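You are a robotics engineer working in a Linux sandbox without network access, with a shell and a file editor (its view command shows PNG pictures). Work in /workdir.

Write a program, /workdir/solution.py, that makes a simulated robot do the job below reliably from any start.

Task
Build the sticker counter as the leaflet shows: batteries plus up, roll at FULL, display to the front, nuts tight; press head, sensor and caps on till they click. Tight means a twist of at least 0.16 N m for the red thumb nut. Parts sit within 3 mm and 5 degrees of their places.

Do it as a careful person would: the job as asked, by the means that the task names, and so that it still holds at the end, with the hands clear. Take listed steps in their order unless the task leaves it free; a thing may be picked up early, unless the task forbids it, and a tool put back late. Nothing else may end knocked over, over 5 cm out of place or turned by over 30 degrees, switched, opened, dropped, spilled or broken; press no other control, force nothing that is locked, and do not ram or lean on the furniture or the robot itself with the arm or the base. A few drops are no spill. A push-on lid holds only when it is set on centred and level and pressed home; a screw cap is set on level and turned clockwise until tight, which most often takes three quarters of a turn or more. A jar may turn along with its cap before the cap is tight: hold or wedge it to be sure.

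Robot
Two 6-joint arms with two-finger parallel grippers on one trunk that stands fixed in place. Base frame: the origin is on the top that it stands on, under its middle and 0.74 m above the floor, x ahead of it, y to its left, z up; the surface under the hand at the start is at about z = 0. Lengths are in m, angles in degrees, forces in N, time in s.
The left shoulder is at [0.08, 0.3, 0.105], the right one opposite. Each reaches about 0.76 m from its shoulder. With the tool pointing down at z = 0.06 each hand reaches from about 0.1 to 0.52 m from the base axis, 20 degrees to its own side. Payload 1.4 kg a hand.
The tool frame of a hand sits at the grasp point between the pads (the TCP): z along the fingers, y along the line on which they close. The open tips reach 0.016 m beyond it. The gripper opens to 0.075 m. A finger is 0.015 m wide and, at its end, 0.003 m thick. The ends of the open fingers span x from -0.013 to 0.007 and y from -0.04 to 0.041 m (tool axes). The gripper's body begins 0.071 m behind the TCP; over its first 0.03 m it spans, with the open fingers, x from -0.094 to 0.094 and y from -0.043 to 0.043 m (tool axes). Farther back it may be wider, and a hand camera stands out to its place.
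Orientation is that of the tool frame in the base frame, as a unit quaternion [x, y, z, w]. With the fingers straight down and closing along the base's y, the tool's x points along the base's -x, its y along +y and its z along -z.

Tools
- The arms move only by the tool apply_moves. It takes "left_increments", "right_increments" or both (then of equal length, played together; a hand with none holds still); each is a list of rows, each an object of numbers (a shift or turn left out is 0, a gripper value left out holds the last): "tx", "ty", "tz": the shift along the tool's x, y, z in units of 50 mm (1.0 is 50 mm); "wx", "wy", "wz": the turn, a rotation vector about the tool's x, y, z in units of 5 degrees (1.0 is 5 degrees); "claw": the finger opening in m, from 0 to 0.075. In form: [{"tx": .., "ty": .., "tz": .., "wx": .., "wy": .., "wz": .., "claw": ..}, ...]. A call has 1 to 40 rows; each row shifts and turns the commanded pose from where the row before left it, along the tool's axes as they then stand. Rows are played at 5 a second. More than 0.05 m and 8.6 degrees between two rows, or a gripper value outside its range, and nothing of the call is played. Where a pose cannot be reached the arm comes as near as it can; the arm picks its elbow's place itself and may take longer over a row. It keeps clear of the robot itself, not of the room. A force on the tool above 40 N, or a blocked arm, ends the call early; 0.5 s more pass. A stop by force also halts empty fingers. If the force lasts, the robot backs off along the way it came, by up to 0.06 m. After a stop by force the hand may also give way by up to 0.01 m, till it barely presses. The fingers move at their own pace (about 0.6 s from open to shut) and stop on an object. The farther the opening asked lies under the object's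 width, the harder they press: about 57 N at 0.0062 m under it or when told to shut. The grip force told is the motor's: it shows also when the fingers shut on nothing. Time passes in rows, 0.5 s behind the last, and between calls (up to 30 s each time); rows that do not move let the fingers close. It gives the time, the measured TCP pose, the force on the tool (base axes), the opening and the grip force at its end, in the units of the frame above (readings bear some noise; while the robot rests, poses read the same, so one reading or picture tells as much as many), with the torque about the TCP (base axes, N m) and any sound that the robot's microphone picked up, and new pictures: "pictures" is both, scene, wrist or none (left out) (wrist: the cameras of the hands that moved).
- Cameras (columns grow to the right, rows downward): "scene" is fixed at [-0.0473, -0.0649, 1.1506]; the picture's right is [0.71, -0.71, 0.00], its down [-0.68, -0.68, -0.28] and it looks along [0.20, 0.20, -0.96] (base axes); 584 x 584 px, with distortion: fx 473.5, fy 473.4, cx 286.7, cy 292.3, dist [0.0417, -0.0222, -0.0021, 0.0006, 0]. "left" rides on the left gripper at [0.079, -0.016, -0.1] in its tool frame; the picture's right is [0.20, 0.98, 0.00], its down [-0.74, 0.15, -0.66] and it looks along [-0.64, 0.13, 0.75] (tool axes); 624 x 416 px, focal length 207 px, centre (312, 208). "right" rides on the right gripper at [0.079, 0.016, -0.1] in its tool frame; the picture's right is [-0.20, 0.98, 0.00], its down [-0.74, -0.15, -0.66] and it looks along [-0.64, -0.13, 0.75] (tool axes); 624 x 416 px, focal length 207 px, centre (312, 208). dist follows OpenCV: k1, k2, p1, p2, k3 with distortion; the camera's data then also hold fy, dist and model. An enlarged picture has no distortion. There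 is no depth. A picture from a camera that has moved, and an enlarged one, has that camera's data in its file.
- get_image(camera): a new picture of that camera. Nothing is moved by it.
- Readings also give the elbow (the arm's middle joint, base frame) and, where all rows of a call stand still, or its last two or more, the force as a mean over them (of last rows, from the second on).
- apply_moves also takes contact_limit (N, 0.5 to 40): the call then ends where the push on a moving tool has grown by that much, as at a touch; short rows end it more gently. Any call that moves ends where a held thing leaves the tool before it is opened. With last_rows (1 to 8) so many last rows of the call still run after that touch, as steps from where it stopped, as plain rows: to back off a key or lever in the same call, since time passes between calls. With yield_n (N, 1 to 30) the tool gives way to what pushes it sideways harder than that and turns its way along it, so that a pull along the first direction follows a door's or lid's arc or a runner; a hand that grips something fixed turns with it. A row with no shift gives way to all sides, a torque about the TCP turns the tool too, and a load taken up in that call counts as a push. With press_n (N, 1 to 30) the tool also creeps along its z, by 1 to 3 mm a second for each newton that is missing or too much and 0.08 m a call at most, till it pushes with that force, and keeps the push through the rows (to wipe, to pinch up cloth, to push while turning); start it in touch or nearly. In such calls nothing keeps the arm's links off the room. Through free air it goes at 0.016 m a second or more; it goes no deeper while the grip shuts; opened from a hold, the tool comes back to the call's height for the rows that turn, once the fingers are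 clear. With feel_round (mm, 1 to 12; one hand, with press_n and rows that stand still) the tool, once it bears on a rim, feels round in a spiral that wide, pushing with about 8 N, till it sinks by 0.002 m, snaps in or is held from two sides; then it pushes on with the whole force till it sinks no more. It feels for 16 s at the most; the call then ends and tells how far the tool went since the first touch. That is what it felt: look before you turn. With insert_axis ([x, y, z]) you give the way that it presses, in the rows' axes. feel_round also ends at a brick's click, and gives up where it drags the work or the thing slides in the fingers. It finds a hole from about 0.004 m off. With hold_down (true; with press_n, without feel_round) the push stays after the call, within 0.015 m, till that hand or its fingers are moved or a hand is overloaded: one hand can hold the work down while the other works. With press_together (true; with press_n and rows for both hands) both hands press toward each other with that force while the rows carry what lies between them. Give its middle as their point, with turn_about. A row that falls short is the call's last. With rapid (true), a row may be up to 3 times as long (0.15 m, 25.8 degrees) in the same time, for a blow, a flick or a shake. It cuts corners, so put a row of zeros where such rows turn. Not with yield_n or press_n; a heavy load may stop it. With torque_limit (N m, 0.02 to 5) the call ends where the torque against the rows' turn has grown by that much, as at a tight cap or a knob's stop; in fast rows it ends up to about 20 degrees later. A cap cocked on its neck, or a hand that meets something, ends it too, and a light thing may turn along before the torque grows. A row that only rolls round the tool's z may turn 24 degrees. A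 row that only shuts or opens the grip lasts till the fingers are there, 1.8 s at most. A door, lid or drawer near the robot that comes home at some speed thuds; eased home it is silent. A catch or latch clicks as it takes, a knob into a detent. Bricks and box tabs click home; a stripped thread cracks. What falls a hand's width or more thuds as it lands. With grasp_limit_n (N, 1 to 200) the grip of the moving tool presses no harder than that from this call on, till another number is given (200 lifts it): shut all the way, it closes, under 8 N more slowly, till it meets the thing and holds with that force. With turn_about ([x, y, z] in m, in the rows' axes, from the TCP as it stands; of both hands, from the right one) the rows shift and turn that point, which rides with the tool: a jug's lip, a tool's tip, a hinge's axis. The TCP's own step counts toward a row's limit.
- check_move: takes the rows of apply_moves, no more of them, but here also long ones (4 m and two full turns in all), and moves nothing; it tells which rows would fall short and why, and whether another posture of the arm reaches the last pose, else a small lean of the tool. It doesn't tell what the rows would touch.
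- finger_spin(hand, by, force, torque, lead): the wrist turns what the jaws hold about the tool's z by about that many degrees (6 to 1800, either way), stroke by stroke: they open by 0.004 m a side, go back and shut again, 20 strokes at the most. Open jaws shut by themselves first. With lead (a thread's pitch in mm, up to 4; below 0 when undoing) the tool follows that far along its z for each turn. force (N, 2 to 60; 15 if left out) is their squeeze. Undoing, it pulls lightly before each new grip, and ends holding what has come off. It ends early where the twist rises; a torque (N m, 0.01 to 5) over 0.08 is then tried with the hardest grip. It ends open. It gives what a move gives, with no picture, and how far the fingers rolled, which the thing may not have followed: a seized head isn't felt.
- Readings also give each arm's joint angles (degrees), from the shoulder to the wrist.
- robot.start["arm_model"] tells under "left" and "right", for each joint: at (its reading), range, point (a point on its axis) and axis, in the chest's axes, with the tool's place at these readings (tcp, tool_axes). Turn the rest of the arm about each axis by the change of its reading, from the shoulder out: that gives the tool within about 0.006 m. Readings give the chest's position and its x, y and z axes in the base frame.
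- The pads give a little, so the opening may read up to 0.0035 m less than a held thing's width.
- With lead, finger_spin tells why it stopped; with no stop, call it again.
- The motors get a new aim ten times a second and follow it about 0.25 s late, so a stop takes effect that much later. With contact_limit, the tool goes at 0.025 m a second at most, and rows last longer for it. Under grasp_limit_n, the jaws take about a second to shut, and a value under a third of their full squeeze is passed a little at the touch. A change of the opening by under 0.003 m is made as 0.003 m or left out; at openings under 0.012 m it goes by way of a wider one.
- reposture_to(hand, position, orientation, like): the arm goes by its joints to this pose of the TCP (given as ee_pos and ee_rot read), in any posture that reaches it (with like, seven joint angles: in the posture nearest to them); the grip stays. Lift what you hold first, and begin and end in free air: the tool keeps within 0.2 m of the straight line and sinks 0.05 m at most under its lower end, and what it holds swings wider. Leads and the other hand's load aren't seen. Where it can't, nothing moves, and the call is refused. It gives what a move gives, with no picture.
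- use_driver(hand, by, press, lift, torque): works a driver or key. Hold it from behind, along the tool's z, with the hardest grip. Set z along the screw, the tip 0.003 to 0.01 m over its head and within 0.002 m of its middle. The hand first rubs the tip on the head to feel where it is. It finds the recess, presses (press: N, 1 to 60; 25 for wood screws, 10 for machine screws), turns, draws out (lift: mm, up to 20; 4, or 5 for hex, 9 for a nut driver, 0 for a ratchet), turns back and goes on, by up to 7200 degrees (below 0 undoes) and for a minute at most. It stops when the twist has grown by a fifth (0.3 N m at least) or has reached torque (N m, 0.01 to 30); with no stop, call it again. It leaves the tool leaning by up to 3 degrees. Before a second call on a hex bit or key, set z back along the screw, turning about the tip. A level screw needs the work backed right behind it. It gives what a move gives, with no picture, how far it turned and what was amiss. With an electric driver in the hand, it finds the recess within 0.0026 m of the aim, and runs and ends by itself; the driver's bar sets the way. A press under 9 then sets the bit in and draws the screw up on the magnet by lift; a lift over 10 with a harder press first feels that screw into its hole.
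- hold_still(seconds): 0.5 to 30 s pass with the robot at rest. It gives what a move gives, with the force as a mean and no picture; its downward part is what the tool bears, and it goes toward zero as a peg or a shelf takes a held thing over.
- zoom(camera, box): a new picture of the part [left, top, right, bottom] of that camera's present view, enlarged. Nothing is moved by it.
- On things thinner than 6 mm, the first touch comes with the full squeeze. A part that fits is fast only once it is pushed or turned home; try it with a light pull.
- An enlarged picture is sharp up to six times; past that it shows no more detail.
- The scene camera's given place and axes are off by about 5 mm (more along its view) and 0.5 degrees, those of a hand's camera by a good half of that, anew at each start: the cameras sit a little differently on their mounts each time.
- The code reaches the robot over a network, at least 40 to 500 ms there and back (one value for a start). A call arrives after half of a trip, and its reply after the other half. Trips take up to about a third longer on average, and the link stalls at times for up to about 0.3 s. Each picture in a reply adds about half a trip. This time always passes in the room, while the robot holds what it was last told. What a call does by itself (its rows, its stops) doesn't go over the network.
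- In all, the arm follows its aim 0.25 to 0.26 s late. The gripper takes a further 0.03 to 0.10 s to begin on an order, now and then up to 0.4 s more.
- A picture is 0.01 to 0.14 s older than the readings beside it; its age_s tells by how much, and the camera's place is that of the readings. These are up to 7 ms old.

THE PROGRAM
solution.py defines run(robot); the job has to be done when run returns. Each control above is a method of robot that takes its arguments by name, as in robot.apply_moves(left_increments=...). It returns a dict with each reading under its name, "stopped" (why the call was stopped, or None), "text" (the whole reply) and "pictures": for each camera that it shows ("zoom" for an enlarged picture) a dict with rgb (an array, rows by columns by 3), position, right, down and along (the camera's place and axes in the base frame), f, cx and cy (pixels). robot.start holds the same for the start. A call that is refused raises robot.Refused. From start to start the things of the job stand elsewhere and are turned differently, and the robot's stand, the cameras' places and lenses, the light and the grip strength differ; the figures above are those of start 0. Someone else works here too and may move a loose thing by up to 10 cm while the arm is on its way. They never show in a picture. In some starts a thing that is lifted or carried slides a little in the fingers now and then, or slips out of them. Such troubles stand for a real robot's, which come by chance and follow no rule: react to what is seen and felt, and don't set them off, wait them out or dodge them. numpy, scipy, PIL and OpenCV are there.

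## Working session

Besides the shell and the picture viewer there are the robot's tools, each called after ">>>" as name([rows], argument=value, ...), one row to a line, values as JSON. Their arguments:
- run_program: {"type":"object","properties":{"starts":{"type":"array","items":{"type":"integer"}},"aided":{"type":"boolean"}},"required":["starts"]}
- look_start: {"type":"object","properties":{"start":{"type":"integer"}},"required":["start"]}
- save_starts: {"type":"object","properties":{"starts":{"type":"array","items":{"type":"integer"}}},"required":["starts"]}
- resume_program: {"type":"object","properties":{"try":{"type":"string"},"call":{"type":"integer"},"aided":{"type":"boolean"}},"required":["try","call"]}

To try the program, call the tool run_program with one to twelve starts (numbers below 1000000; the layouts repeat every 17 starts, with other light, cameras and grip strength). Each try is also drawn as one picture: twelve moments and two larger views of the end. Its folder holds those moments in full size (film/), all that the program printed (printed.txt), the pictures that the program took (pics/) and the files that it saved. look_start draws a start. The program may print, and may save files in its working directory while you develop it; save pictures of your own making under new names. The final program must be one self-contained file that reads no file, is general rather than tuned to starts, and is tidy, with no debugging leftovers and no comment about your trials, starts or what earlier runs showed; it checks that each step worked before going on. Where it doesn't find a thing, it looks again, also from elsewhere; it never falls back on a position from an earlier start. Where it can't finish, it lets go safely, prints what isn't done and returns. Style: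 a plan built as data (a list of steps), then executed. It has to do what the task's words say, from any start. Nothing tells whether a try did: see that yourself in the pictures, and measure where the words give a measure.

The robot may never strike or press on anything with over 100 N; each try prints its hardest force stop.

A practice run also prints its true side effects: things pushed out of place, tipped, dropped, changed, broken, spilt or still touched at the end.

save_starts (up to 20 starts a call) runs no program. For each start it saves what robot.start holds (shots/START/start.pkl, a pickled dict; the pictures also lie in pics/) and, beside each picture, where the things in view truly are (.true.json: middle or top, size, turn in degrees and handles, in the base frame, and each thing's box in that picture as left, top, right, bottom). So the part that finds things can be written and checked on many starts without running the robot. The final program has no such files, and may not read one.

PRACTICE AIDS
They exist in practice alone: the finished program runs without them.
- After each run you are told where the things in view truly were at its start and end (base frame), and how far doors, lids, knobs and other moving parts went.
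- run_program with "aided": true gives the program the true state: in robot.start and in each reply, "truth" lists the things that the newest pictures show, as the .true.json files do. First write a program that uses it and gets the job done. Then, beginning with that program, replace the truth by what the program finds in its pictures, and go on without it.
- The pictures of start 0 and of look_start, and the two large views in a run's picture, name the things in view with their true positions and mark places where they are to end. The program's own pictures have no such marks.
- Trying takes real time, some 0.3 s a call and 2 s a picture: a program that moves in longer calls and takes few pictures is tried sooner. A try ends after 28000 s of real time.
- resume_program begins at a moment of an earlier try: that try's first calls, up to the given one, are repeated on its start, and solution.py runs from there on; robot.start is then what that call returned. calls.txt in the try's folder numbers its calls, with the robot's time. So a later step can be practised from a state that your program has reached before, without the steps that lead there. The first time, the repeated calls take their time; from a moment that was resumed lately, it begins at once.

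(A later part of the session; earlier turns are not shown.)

View /workdir/v/a.png

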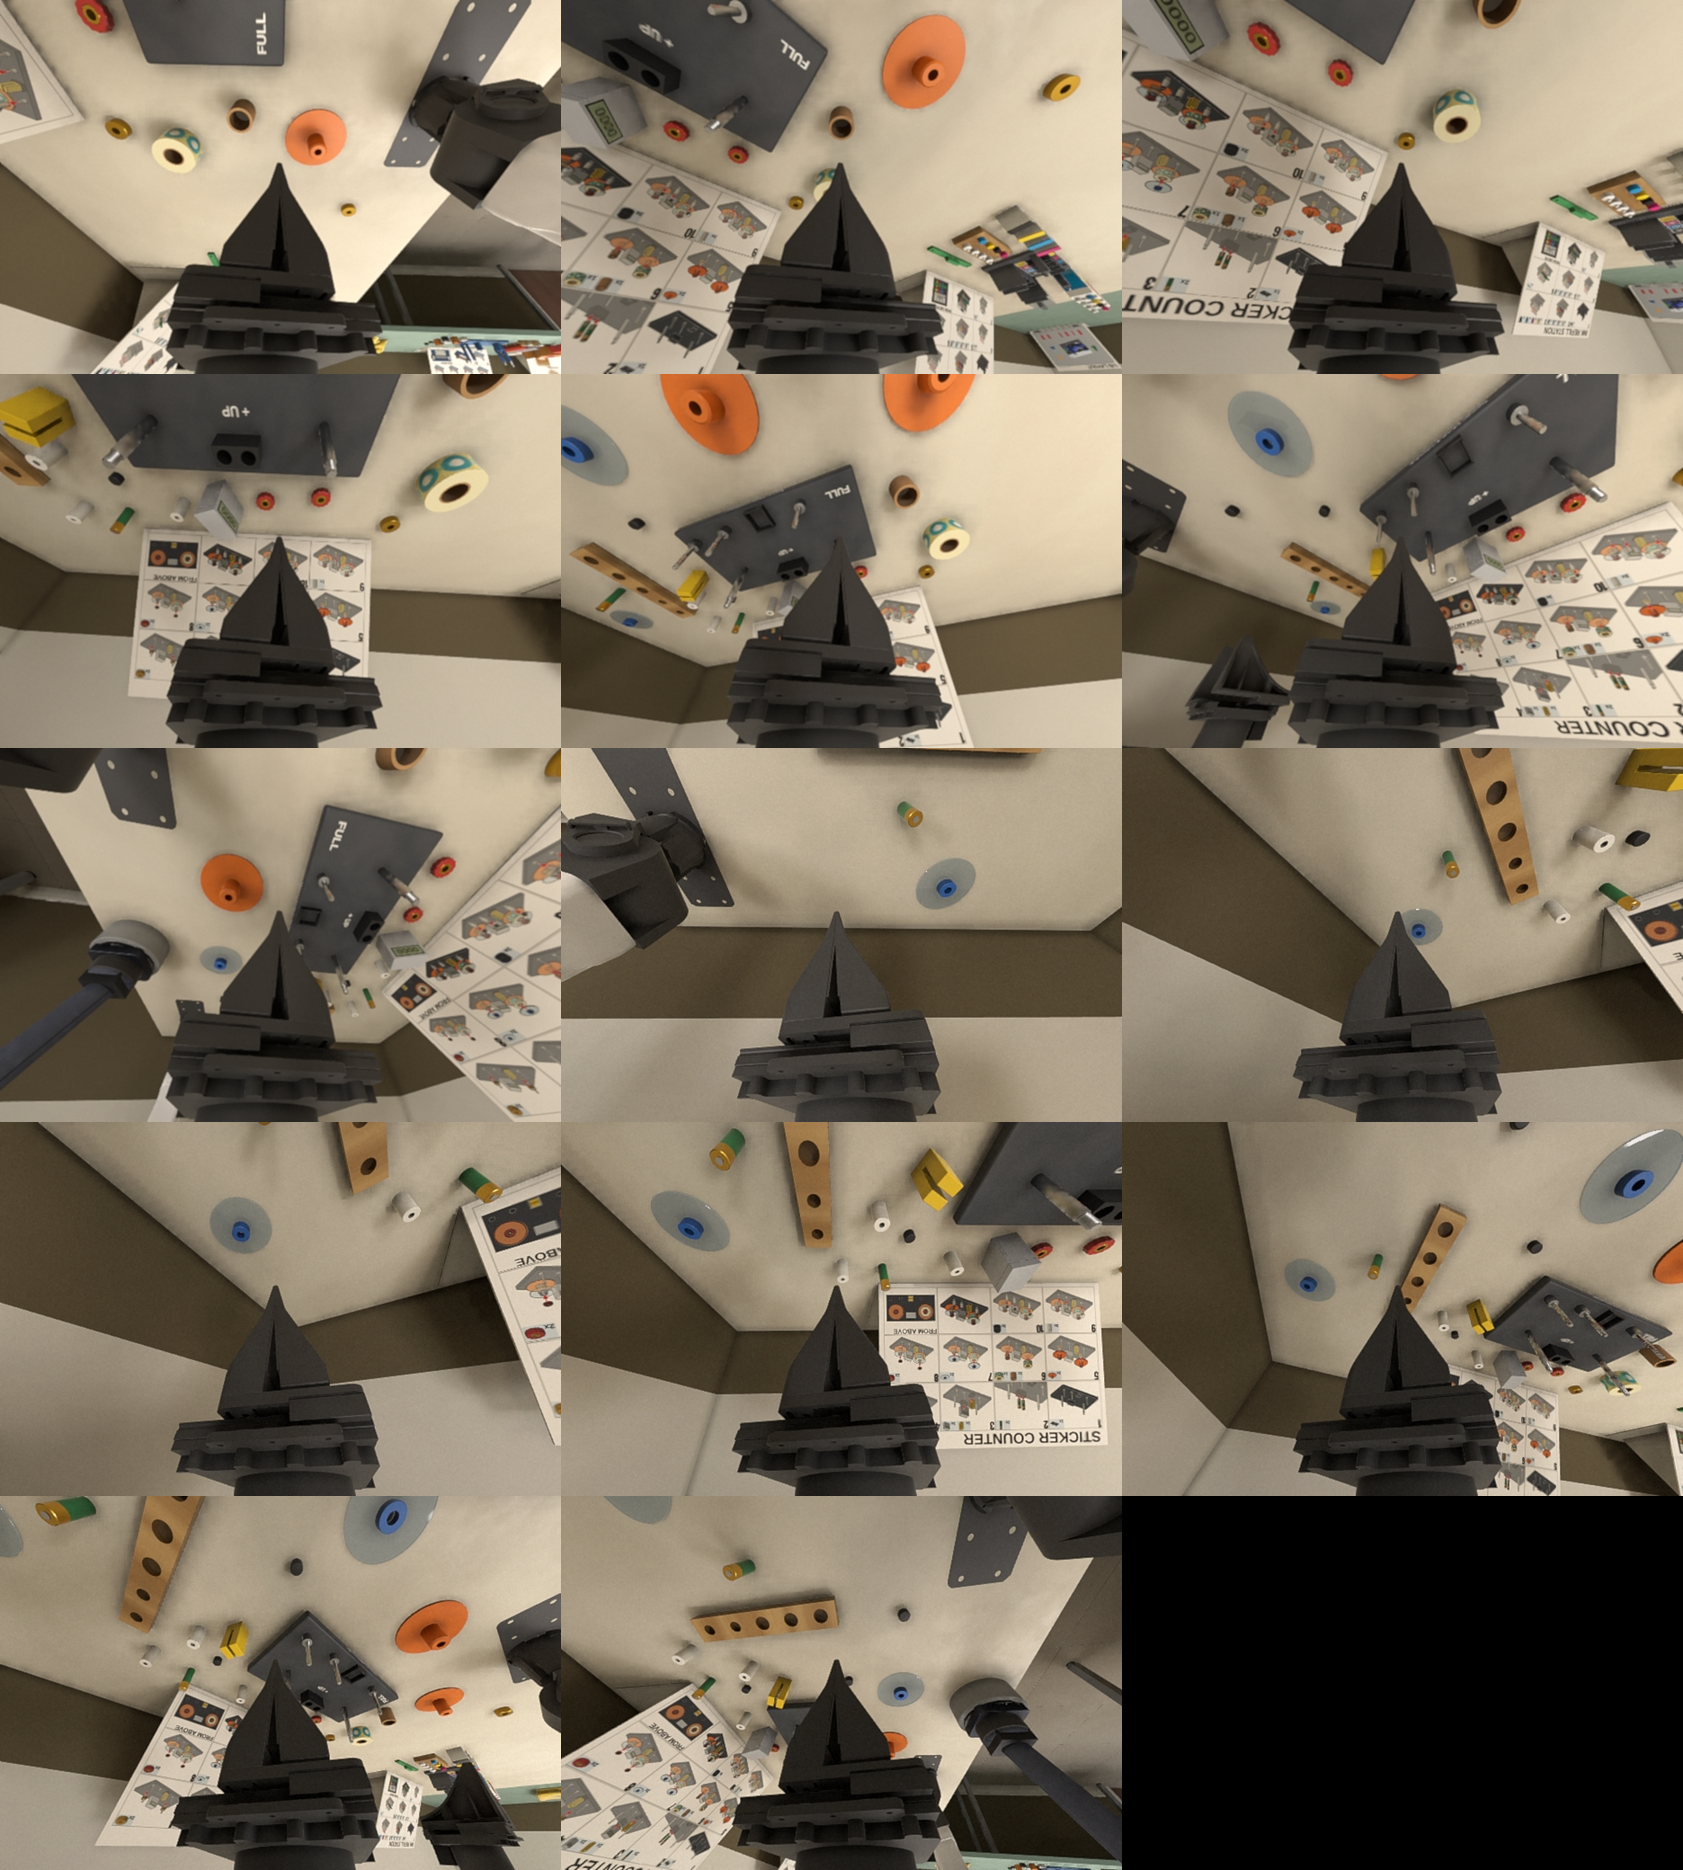

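View /workdir/v/b.png

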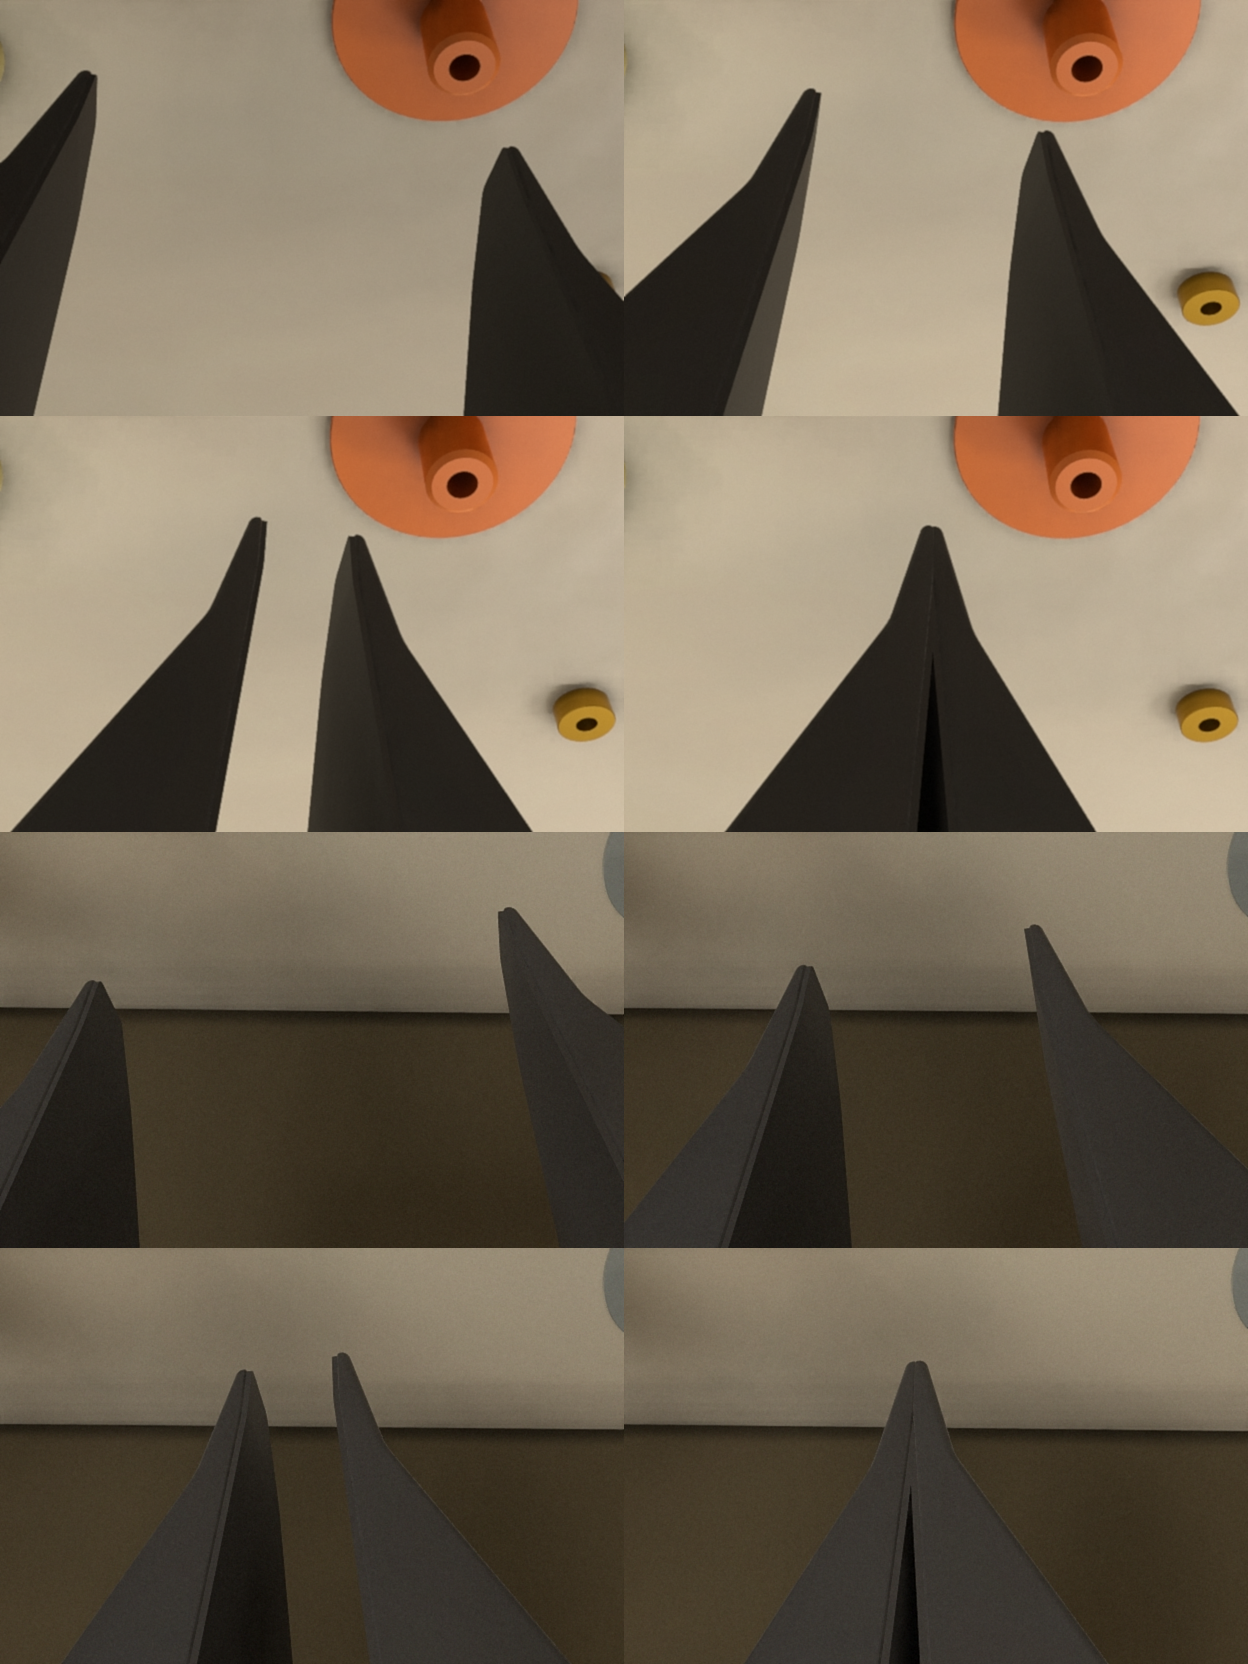

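```bash
cd /workdir && ls && wc -l *.py && cat kin.py exp_head.py rec.py dev.py
```

```text
dev.py
e1.py
e2.py
e3.py
e4.py
exp_head.py
g.pkl
geo.py
kin.py
kin0.py
maps.py
meas.py
mont.py
pics
rec.py
runs
shots
solution.py
src
start0
t1.pkl
t1.py
t2.py
t3.pkl
t3.py
t4.py
t5.py
v
vis0.py
   35 dev.py
   19 e1.py
   17 e2.py
   22 e3.py
   19 e4.py
   27 exp_head.py
   34 geo.py
   38 kin.py
   18 kin0.py
   25 maps.py
   36 meas.py
   14 mont.py
   34 rec.py
  103 solution.py
   27 t1.py
    7 t2.py
   41 t3.py
   14 t4.py
    6 t5.py
  161 vis0.py
  697 total
import numpy as np
from scipy.spatial.transform import Rotation as Rot
SIDE={'left':1,'right':-1}
def rot(v): return Rot.from_rotvec(v).as_matrix()
def tool_rot(yaw,lean):
    """yaw: heading of the hand (deg), lean: fingers lean forward (deg)"""
    return rot([0,0,np.radians(yaw)])@rot([0,np.radians(180-lean),0])
def ik(hand,p,R):
    w=p-0.1663*R[:,2]-0.044*R[:,0]-np.array([0.06,0.3*SIDE[hand],0.105])
    q1=np.arctan2(w[1],w[0])
    A=rot([0,0,-q1])@R
    z=A[:,2]
    q5=np.arcsin(np.clip(z[1],-1,1));phi=np.arctan2(-z[2],z[0])
    r=np.hypot(w[0],w[1])-0.02-0.074*np.cos(phi);h=w[2]+0.074*np.sin(phi)
    d=np.hypot(r,h);L1,L2=0.264,np.hypot(.245,.06)
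    if d>L1+L2-1e-4 or d<0.03: return None
    q2=np.arctan2(r,h)-np.arccos((L1*L1+d*d-L2*L2)/(2*L1*d))
    q3=np.pi-np.arccos((L1*L1+L2*L2-d*d)/(2*L1*L2))+np.arctan2(.06,.245)
    q4=phi+np.pi/2-q2-q3
    B=(rot([0,phi,0])@rot([0,0,q5])@rot([0,np.pi/2,0])).T@A
    q6=np.arctan2(B[1,0],B[0,0])
    return np.degrees([q1,q2,q3,q4,q5,q6])
LO=np.array([-148,-88,2,-88,-88,-118]);HI=np.array([148,118,175,88,88,118])
if __name__=='__main__':
    import pickle
    np.set_printoptions(precision=2,suppress=True,linewidth=150)
    st=pickle.load(open('shots/8/start.pkl','rb'))
    for h in SIDE: print(ik(h,np.array(st[h+'_ee_pos']),Rot.from_quat(st[h+'_ee_rot']).as_matrix()),st[h+'_joint angles'])
    for yaw in (0,45,90):
      for lean in (-10,0,10,15,20,25,30,40):
        s=''
        for z in (0.01,0.04,0.08,0.11,0.14,0.17,0.2):
            ok=[]
            for r in np.arange(0.05,0.8,0.005):
                q=ik('left',np.array([0.06+r,0.3,z]),tool_rot(yaw,lean))
                if q is not None and (q>LO+2).all() and (q<HI-2).all() and q[2]>35: ok.append(r)
            s+=f' z{z}: '+(f'{ok[0]:.2f}-{ok[-1]:.3f}' if ok else 'none      ')
        print(yaw,lean,s)
import pickle
np.set_printoptions(precision=4,suppress=True,linewidth=170)
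class X:
    def __init__(s,robot):
        s.r=robot; s.last=dict(robot.start); s.cmd={h:s.pose(h) for h in SIDE}; s.log=[]
    def pose(s,h): return np.array(s.last[h+'_ee_pos']),Rot.from_quat(s.last[h+'_ee_rot']).as_matrix()
    def go(s,h,p,R=None,step=0.03,claw=None,still=0,tag='',**kw):
        p0,R0=s.cmd[h]; R=R0 if R is None else R; p=np.array(p,float)
        w=Rot.from_matrix(R0.T@R).as_rotvec()
        n=max(1,int(np.ceil(max(np.linalg.norm(p-p0)/step,np.degrees(np.linalg.norm(w))/8))))
        rows=[];Rk=R0
        for k in range(n):
            t=Rk.T@(p-p0)/n/0.05; a=np.degrees(w)/n/5
            rows.append(dict(tx=t[0],ty=t[1],tz=t[2],wx=a[0],wy=a[1],wz=a[2])); Rk=Rk@rot(w/n)
        rows=[{k:float(v) for k,v in r.items()} for r in rows]+[{'tx':0.0} for _ in range(still)]
        if claw is not None: rows[0]['claw']=claw
        r=s.r.apply_moves(**{h+'_increments':rows},**kw)
        s.last.update(r); s.cmd[h]=(p,R)
        pm,Rm=s.pose(h)
        print(tag,h,'t',r['t'],'cmd',p,'err mm',np.round((pm-p)*1000,1),'deg',np.round(np.degrees(Rot.from_matrix(Rm@R.T).as_rotvec()),2),'F',r[h+'_ft_force'],'w',r[h+'_width'],r['stopped'])
        return r
    def snap(s,cam,box=None,tag=''):
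        r=s.r.zoom(camera=cam,box=box) if box else s.r.get_image(camera=cam)
        p=list(r['pictures'].values())[0]
        s.log.append(dict(tag=tag,cam=cam,box=box,pic=p,read={k:v for k,v in s.last.items() if k not in('pictures','truth')}))
        return r
    def save(s): pickle.dump(s.log,open('log.pkl','wb'))

# ---- development recorder ----
import pickle as _pk, traceback as _tb
np.set_printoptions(precision=2, suppress=True, linewidth=200)
_LOG = []
_NOTES = []
def _strip(r):
    r = dict(r)
    if 'pictures' in r:
        r['pictures'] = {c: {k: v for k, v in p.items() if k != 'rgb'} for c, p in r['pictures'].items()}
    return r
def note(*a):
    _NOTES.append('[%d] ' % len(_LOG) + ' '.join(('%.3g' % x) if isinstance(x, float) else str(x) for x in a))
class _Rec:
    def __init__(s, robot):
        s._r = robot; s.start = robot.start; s.Refused = robot.Refused
    def __getattr__(s, name):
        def call(**kw):
            try:
                r = getattr(s._r, name)(**kw)
            except s._r.Refused as e:
                _LOG.append((name, kw, 'REFUSED ' + str(e))); note('REFUSED', name, e); raise
            _LOG.append((name, kw, _strip(r)))
            return r
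        return call
_run = run
def run(robot):
    try:
        _run(_Rec(robot))
    except Exception:
        note(_tb.format_exc()); print('CRASH', _tb.format_exc()[-300:])
    finally:
        _pk.dump((_strip(robot.start), _LOG), open('rec.pkl', 'wb'))
        open('notes.txt', 'w').write('\n'.join(_NOTES) + '\n')
import pickle,glob,os,json,numpy as np,cv2
np.set_printoptions(precision=2,suppress=True,linewidth=200)
def rd(f): return cv2.imread(f)[...,::-1].copy()
def load(d,pics=True):
    """start, calls of a recorded try, with the pictures put back"""
    start,log=pickle.load(open(d+'/rec.pkl','rb'))
    files=sorted(glob.glob(d+'/pics/*.png'),key=lambda f:int(os.path.basename(f).split('_')[0]))
    first=[f for f in files if os.path.basename(f).startswith('000')];files=[f for f in files if f not in first]
    for c,p in start.get('pictures',{}).items():
        if os.path.exists(f'{d}/pics/000_{c}.png'): p['file']=f'{d}/pics/000_{c}.png';p['rgb']=rd(p['file'])
    n=sum(len(r.get('pictures',{})) for _,_,r in log if isinstance(r,dict));files=files[len(files)-n:] if n else []
    for name,kw,r in log:
        if isinstance(r,dict):
            for c,p in r.get('pictures',{}).items():
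                f=next(f for f in files if f.endswith(c+'.png'));files.remove(f);p['file']=f
                if pics: p['rgb']=rd(f)
    return start,log
class Replay:
    class Refused(Exception): pass
    class End(BaseException): pass
    def __init__(s,d,stop=None): s.start,s.log=load(d,False);s.i=0;s.stop=stop or len(s.log)
    def __getattr__(s,name):
        def call(**kw):
            if s.i>=s.stop: raise s.End()
            n,k,r=s.log[s.i];s.i+=1
            if n!=name: raise s.End(f'call {s.i}: {n} recorded, {name} asked')
            if isinstance(r,str): raise s.Refused(r)
            r=dict(r);r['pictures']={c:dict(p,rgb=rd(p['file'])) for c,p in r.get('pictures',{}).items()}
            return r
        return call
def truth(s):
    a={}
    for c in ['scene','left','right']:
        for x in json.load(open(f'/workdir/shots/{s%17}/pics/000_{c}.true.json'))['things']: a[(x['name'],tuple(x['centre']))]=x
    return list(a.values())
```

```bash
cd /workdir && cat vis0.py geo.py t3.py
```

```text
import numpy as np, cv2
from scipy.spatial.transform import Rotation as Rot
MM=0.001
def rot(v): return Rot.from_rotvec(v).as_matrix()
def unit(v): return v/np.maximum(np.linalg.norm(v,axis=-1,keepdims=True),1e-12)
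def pose(R=None,p=(0,0,0)):
    T=np.eye(4);T[:3,3]=p
    if R is not None: T[:3,:3]=R
    return T
def inv(T): return pose(T[:3,:3].T,-T[:3,:3].T@T[:3,3])
def put(T,X): return np.asarray(X,float)@T[:3,:3].T+T[:3,3]
def twist(x): return pose(rot(x[:3]),x[3:])
def untwist(T): return np.r_[Rot.from_matrix(T[:3,:3]).as_rotvec(),T[:3,3]]
class View:
    def __init__(s,pic):
        s.rgb=pic['rgb'];s.img=s.rgb.astype(np.float32)
        u,_,vt=np.linalg.svd(np.array([pic['right'],pic['down'],pic['along']]).T)
        s.T=pose(u@vt,pic['position']);s.f=pic['f'];s.c=np.array([pic['cx'],pic['cy']])-0.5
        s.size=np.array(s.rgb.shape[1::-1])
    def pix(s,Xc): return s.c+s.f*Xc[...,:2]/np.maximum(Xc[...,2:],1e-3)
    def at(s,uv,img=None):
        uv=uv.astype(np.float32)
        return cv2.remap(s.img if img is None else img,uv[...,0],uv[...,1],cv2.INTER_LINEAR,borderMode=cv2.BORDER_REPLICATE)
def spaced(a,b,step):
    n=max(2,int(np.linalg.norm(b-a)/step));return a+(b-a)*((np.arange(n)+.5)/n)[:,None]
class Ring:
    planes=None
    def __init__(s,x,y,r,z,stuff,out=1): s.c,s.r,s.stuff,s.out=np.array([x,y,z])*MM,r*MM,stuff,out
    def edges(s,eye,step):
        n=int(np.clip(2*np.pi*s.r/step,10,90));a=np.arange(n)*2*np.pi/n
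        N=np.c_[np.cos(a),np.sin(a),0*a]
        yield s.c+s.r*N,np.c_[-N[:,1],N[:,0],0*a],N*s.out,s.stuff
class Drum:
    def __init__(s,x,y,r,z0,z1,stuff,top=True,foot=True):
        s.c,s.r,s.z,s.stuff=np.array([x,y])*MM,r*MM,np.array([z0,z1])*MM,stuff
        s.rings=[Ring(x,y,r,z,stuff) for z,on in((z0,foot),(z1,top)) if on]
        a=np.arange(12)*np.pi/6;N=np.c_[np.cos(a),np.sin(a)]
        s.planes=np.r_[np.c_[N,0*a,N@s.c+.95*s.r],[[0,0,1,s.z[1]-.2*MM],[0,0,-1,-s.z[0]-.2*MM]]]
    def edges(s,eye,step):
        for r in s.rings: yield from r.edges(eye,step)
        d=eye[:2]-s.c;L=np.linalg.norm(d)
        if L>s.r:
            for k in(-1,1):
                a=np.arctan2(d[1],d[0])+k*np.arccos(s.r/L);n=np.array([np.cos(a),np.sin(a),0]);f=np.r_[s.c,0]+s.r*n
                X=spaced(f+[0,0,s.z[0]],f+[0,0,s.z[1]],step)
                yield X,np.tile([0,0,1.],(len(X),1)),np.tile(n,(len(X),1)),s.stuff
class Block:
    def __init__(s,x,y,sx,sy,z0,z1,stuff,soft=0):
        s.c=np.array([x,y,(z0+z1)/2])*MM;s.h=np.array([sx,sy,z1-z0])*MM/2;s.soft=soft*MM;s.stuff=stuff
        N=np.r_[np.eye(3),-np.eye(3)];s.planes=np.c_[N,N@s.c+np.tile(s.h,2)-.2*MM-.45*s.soft]
    def edges(s,eye,step):
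        E=np.eye(3);h=s.h-s.soft
        for k in range(3):
            i,j=(k+1)%3,(k+2)%3
            for a in(-1,1):
                for b in(-1,1):
                    m=s.c+a*h[i]*E[i]+b*h[j]*E[j];v=eye-m;v[k]=0
                    fa,fb=a*v[i]>s.soft,b*v[j]>s.soft
                    if not(fa or fb) or (fa and fb and s.soft>1.2*MM): continue
                    n=unit(np.cross(E[k],v));n=n*np.sign(n@(a*E[i]+b*E[j]))
                    if fa and fb: m=m+.7*s.soft*(a*E[i]+b*E[j])
                    else: m=m+s.soft*n
                    X=spaced(m-h[k]*E[k],m+h[k]*E[k],step)
                    yield X,np.tile(E[k],(len(X),1)),np.tile(n,(len(X),1)),s.stuff
class Hull:
    def __init__(s,pts):
        from scipy.spatial import ConvexHull
        e=np.unique(np.round(ConvexHull(pts).equations,6),axis=0);s.planes=np.c_[e[:,:3],-e[:,3]]
    def edges(s,eye,step): return ()
def hidden(pieces,eye,X):
    out=np.zeros(len(X),bool);d=X-eye
    for p in pieces:
        if p.planes is None: continue
        den=d@p.planes[:,:3].T;num=p.planes[:,3]-p.planes[:,:3]@eye
        t=num/np.where(abs(den)<1e-12,1e-12,den)
        t0=np.where(den<0,t,0).max(1);t1=np.where(den>=0,t,1).min(1)
        out|=np.maximum(t0,0)<np.minimum(t1,1)
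    return out
def hand_model(width):
    out=[]
    for k in(-1,1):
        y=width/2/MM
        out.append(Hull(np.array([[x,k*(y+t),z] for x,t,z in[(-14,-.5,17),(8,-.5,17),(-14,4,17),(8,4,17),(12,-.5,-72),(12,30,-72),(12,30,-60),(-94,-.5,-72),(-94,15,-72)]])*MM))
    out.append(Block(-42,0,110,110,-200,-66,None))
    return out
def outline(model,T,view,px,screens=()):
    C=inv(view.T)@T;eye=inv(C)[:3,3]
    rows=[]
    for k,p in enumerate(model):
        if p.planes is None or not isinstance(p,Hull):
            c=np.r_[p.c,p.z.mean()] if isinstance(p,Drum) else p.c
            for X,D,N,st in p.edges(eye,px*max(np.linalg.norm(c-eye),.05)/view.f): rows.append((X,D,N,np.full(len(X),k)))
    X,D,N,K=(np.concatenate(a) for a in zip(*rows))
    Xc=put(C,X);uv=view.pix(Xc)
    ok=(Xc[:,2]>.02)&(uv>4).all(1)&(uv<view.size-5).all(1)
    X,D,N,K=X[ok],D[ok],N[ok],K[ok]
    ok=~hidden(model,eye,X)
    for m,Tm in screens:
        M=inv(Tm)@T;ok&=~hidden(m,put(M,eye),put(M,X))
    X,D,N,K=X[ok],D[ok],N[ok],K[ok]
    uv=view.pix(put(C,X));t=unit(view.pix(put(C,X+1e-4*D))-uv);n=np.c_[-t[:,1],t[:,0]]
    n*=np.sign(((view.pix(put(C,X+1e-4*N))-uv)*n).sum(1)+1e-12)[:,None]
    return X,uv,n,K
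def candidates(view,uv,n,reach):
    s=np.arange(-reach-3,reach+4.);t=np.c_[n[:,1],-n[:,0]]
    P=sum(view.at(uv[:,None]+s[None,:,None]*n[:,None]+k*t[:,None]) for k in(-1.5,0,1.5))/3
    G=(P[:,3:-1]-P[:,1:-3])*.5+(P[:,4:]-P[:,:-4])*.25;g=np.linalg.norm(G,axis=2)
    a,b,c=g[:,:-2],g[:,1:-1],g[:,2:]
    peak=(b>=a)&(b>c)
    off=s[3:-3]+np.clip(.5*(a-c)/np.minimum(a-2*b+c,-1e-6),-.5,.5)
    inner,outer=P[:,:-6],P[:,6:]
    st=b/(P[:,3:-3].mean(2)+30)
    return off,np.where(peak,st,0),inner,outer
def fit(model,T,views,info,screens=(),reaches=(12,6,3,2),px=6,T0=None,dbg=None):
    T0=T if T0 is None else T0
    for reach in reaches:
        data=[]
        for v in views:
            X,uv,n,K=outline(model,T,v,px,screens)
            if not len(X): continue
            rc=int(reach*max(1,(v.f/views[0].f)**.7))+1
            off,st,inner,outer=candidates(v,uv,n,rc)
            w=np.clip((st-.05)/.25,0,1)
            pl=np.array([model[k].stuff=='plate' for k in K])
            w[pl]*=(outer.mean(2)>1.3*inner.mean(2))[pl]*(inner.mean(2)<110)[pl]*3
            data.append((v,X,uv,n,K,off,w,rc))
        for it in range(5):
            H=info.copy();g=-info@untwist(inv(T0)@T);rep=[]
            for v,X,uv,n,K,off,w,rc in data:
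                C=inv(v.T)@T;Xc=put(C,X);cur=((v.pix(Xc)-uv)*n).sum(1)
                sig=max(rc*.5*.75**it,.6)
                r=off-cur[:,None];e=w*np.exp(-.5*(r/sig)**2);tot=e.sum(1)
                res=(e*r).sum(1)/(tot+1e-9);wt=tot/(tot+.15)
                a=(v.f/Xc[:,2:])*np.c_[n,-(n*Xc[:,:2]).sum(1)/Xc[:,2]]@C[:3,:3]
                J=np.c_[np.cross(X,a),a];W=wt/(2.5*sig)**2
                H+=J.T@(J*W[:,None]);g+=J.T@(W*res);rep.append((v,X,uv,n,K,res,wt,J))
            T=T@twist(np.linalg.solve(H,g))
    if dbg is not None: dbg[:]=rep
    return T,np.linalg.inv(H),np.concatenate([r[6] for r in rep]).mean()
def search(model,T,view,tries,screens=(),blur=3):
    X,uv,n,K=outline(model,T,view,6,screens)
    L=cv2.GaussianBlur(np.log(view.img.mean(2)+20),(0,0),blur)
    G=np.dstack([cv2.Sobel(L,cv2.CV_32F,1,0),cv2.Sobel(L,cv2.CV_32F,0,1)])*blur/8
    C=inv(view.T)@np.array(tries)
    P=view.pix(np.einsum('hij,nj->hni',C[:,:3,:3],X)+C[:,None,:3,3])
    s=np.clip((view.at(P,G)*n).sum(2),-.25,.25).mean(1)
    return tries[int(s.argmax())],s.max()
def draw(view,model,T,screens=(),sc=2,px=4,col=(255,0,0),im=None):
    im=cv2.resize(view.rgb,None,fx=sc,fy=sc,interpolation=cv2.INTER_CUBIC) if im is None else im
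    X,uv,n,K=outline(model,T,view,px,screens)
    for u in uv: cv2.circle(im,tuple(np.round(((u+.5)*sc-.5)*16).astype(int)),10,col,-1,cv2.LINE_AA,4)
    return im
def base_model(g):
    m=[Block(0,0,g.get('L',280),g.get('W',150),g.get('z0',0),g['H'],'plate',g['soft']),Block(0,g['hy'],g['hsx'],g['hsy'],g['H'],g['hz'],'black')]
    m+=[Ring(k*g['bx'],g['hy'],g['br'],g['hz'],'black',-1) for k in(-1,1)]
    for k in(-1,1): m+=[Drum(k*g['sx'],g['sy'],g['sr'],g['H'],g['sz'],'steel',foot=False),Drum(k*g['sx'],g['sy'],g['tr'],g['sz'],g['tz']-1,'steel',False,False),Ring(k*g['sx'],g['sy'],g['tr2'],g['tz'],'steel')]
    for i in'123':
        x,y=g['p%sx'%i],g['p%sy'%i];m+=[Drum(x,y,g['cr'],g['H'],g['cz'],'steel',foot=False),Drum(x,y,g['pr'],g['cz'],g['pz']-1,'steel',False,False),Ring(x,y,g['pr2'],g['pz'],'steel')]
    m+=[Block(g['kx'],g['ky'],g['ksx'],g['ksy'],g['H'],g['kz'],'black')]
    return m
G0=dict(H=20,soft=3,hy=42,hsx=46,hsy=22,hz=46,bx=12,br=7.6,sx=85,sy=22,sr=5,sz=86,tr=4,tz=100,tr2=3,p1x=-62,p1y=-54,p2x=58,p2y=-54,p3x=116,p3y=-50,cr=7,cz=34,pr=3,pz=78,pr2=2,kx=0,ky=-54,ksx=28,ksy=33,kz=29)
from vis0 import *
def refine(make,g,cases,keys,info,rounds=4,reaches=(3,2)):
    """bundle adjust shape parameters; cases: list of [T,views,screens]"""
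    g=dict(g)
    for rd in range(rounds):
        M=make(g);Ms=[make({**g,k:g[k]+.01}) for k in keys]
        H=np.eye(len(keys))/2.**2;b=np.zeros(len(keys));rr=[]
        for c in cases:
            dbg=[];c[0],_,q=fit(M,c[0],c[1],info,c[2],reaches=reaches,px=4,dbg=dbg);T=c[0]
            Js,Jg,R,W=[],[],[],[]
            for v,X,uv,n,K,res,wt,J in dbg:
                C=inv(v.T)@T;eye=inv(C)[:3,3];G=np.zeros((len(X),len(keys)))
                for k in set(K):
                    p=M[k];cc=np.r_[p.c,p.z.mean()] if isinstance(p,Drum) else p.c;st=4*max(np.linalg.norm(cc-eye),.05)/v.f
                    A=np.concatenate([e[0] for e in p.edges(eye,st)]);sel=np.where(K==k)[0]
                    idx=np.linalg.norm(X[sel,None]-A[None],axis=2).argmin(1)
                    for j,m in enumerate(Ms):
                        Bq=np.concatenate([e[0] for e in m[k].edges(eye,st)])
                        if Bq.shape==A.shape: G[sel,j]=((Bq-A)[idx]*J[sel,3:]).sum(1)/.01
                Js.append(J);Jg.append(G);R.append(res);W.append(wt)
            J,G,R,W=map(np.concatenate,(Js,Jg,R,W));W=W/.5**2
            A=J.T@(J*W[:,None])+info;Bm=J.T@(G*W[:,None])
            H+=G.T@(G*W[:,None])-Bm.T@np.linalg.solve(A,Bm);b+=G.T@(W*R)-Bm.T@np.linalg.solve(A,J.T@(W*R));rr.append(np.sqrt((W*R*R).sum()/W.sum()))
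        d=np.linalg.solve(H,b)*1.5
        for k,x in zip(keys,d): g[k]+=x
    sd=np.sqrt(np.diag(np.linalg.inv(H)))
    print('rms',np.round(np.mean(rr),3),' '.join('%s=%.2f(%.2f)'%(k,g[k],s) for k,s in zip(keys,sd)))
    return g
if __name__=='__main__':
    import pickle
    out=pickle.load(open('t1.pkl','rb'))
    cases=[[T,vs,sc] for h,vs,Tt,B,T,sc in out.values() if len(vs)>1]
    g=refine(base_model,G0,cases,[k for k in G0 if k not in('tz',)],np.diag([1/.1**2]*3+[1/.03**2]*3),rounds=8)
    pickle.dump(g,open('g.pkl','wb'))
from vis0 import *
from kin import ik,SIDE
import pickle
from scipy.optimize import least_squares
np.set_printoptions(precision=2,suppress=True,linewidth=170)
out=pickle.load(open('t1.pkl','rb'));g=pickle.load(open('g.pkl','rb'));M=base_model(g)
def fk(h,q):
    T=pose(rot([0,0,q[0]]),[.06,.3*SIDE[h],.105])@pose(rot([0,q[1],0]),[.02,0,0])@pose(rot([0,q[2]-np.pi/2,0]),[0,0,.264])@pose(rot([0,q[3],0]),[.245,0,.06])@pose(rot([0,0,q[4]]),[.074,0,0])@pose(rot([0,np.pi/2,0]))@pose(rot([0,0,q[5]]))@pose(None,[.044,0,.1663])
    return T
D={}
for (s,i),(h,vs,Tt,B,T,sc) in out.items():
    T,cov,q=fit(M,T,vs,np.diag([1/.1**2]*3+[1/.03**2]*3),sc,reaches=(3,2))
    cam=pose(np.array([[.2,.98,0],[-.74,.15,-.66],[-.64,.13,.75]]).T)
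    q=np.radians(ik(h,Tt[:3,3],Tt[:3,:3]))
    D.setdefault((s,h),[]).append((q,Tt,B,T,cov,inv(Tt)@vs[0].T))
pickle.dump(D,open('t3.pkl','wb'))
for h in SIDE:
    C=np.mean([d[5] for s in(12,5,16,4) for d in D[s,h]],0);print(h,np.array2string(C,precision=5))
for s in(12,5,16,4):
  for mode in(0,1,2):
    def res(x,rep=False):
        r=[];E=[]
        for k,h in enumerate(SIDE):
            y=x[3+24*k:][:24];prev=None
            for q,Tt,B,T,cov,C in D[s,h]:
                sg=np.sign(q-prev) if prev is not None else 0*q;prev=q
                dq=y[:6].copy()
                if mode>=1:
                    F=fk(h,q);rr=np.hypot(F[0,3]-.06,F[1,3]-.3*SIDE[h]);dq[1]+=y[12]*(rr-.4)/.2;dq[2]+=y[13]*(np.sin(q[1]+q[2])-.9);dq[3]+=y[14]*(np.sin(q[1]+q[2]+q[3])-.3)
                if mode>=2: dq+=y[18:]*sg
                true=fk(h,q+dq)@C@twist(y[6:12])@inv(C)
                Bt=B@pose(rot([0,0,x[0]]),[x[1],x[2],0])
                e=inv(true)@Bt@inv(T)@Tt
                e=untwist(e);E.append(np.r_[np.degrees(e[:3]),e[3:]*1000]);r+=list(e[:3]/.003)+list(e[3:]/.0007)
            r+=list(y[:6]/.05)+list(y[6:9]/.005)+list(y[9:12]/.003)+list(y[12:]/.03)
        if rep: return np.array(E)
        return np.r_[r,x[0]/.01,x[1:3]/.001]
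    x=least_squares(res,np.zeros(51),x_scale=.01).x
    print(s,mode,'rms',np.sqrt((res(x,True)**2).mean(0)))
    if mode==2:
      for k in(0,1): y=x[3+24*k:][:24];print('   dq',np.degrees(y[:6]),'cam',np.degrees(y[6:9]),y[9:12]*1000,'flex',np.degrees(y[12:15]),'play',np.degrees(y[18:]))
```

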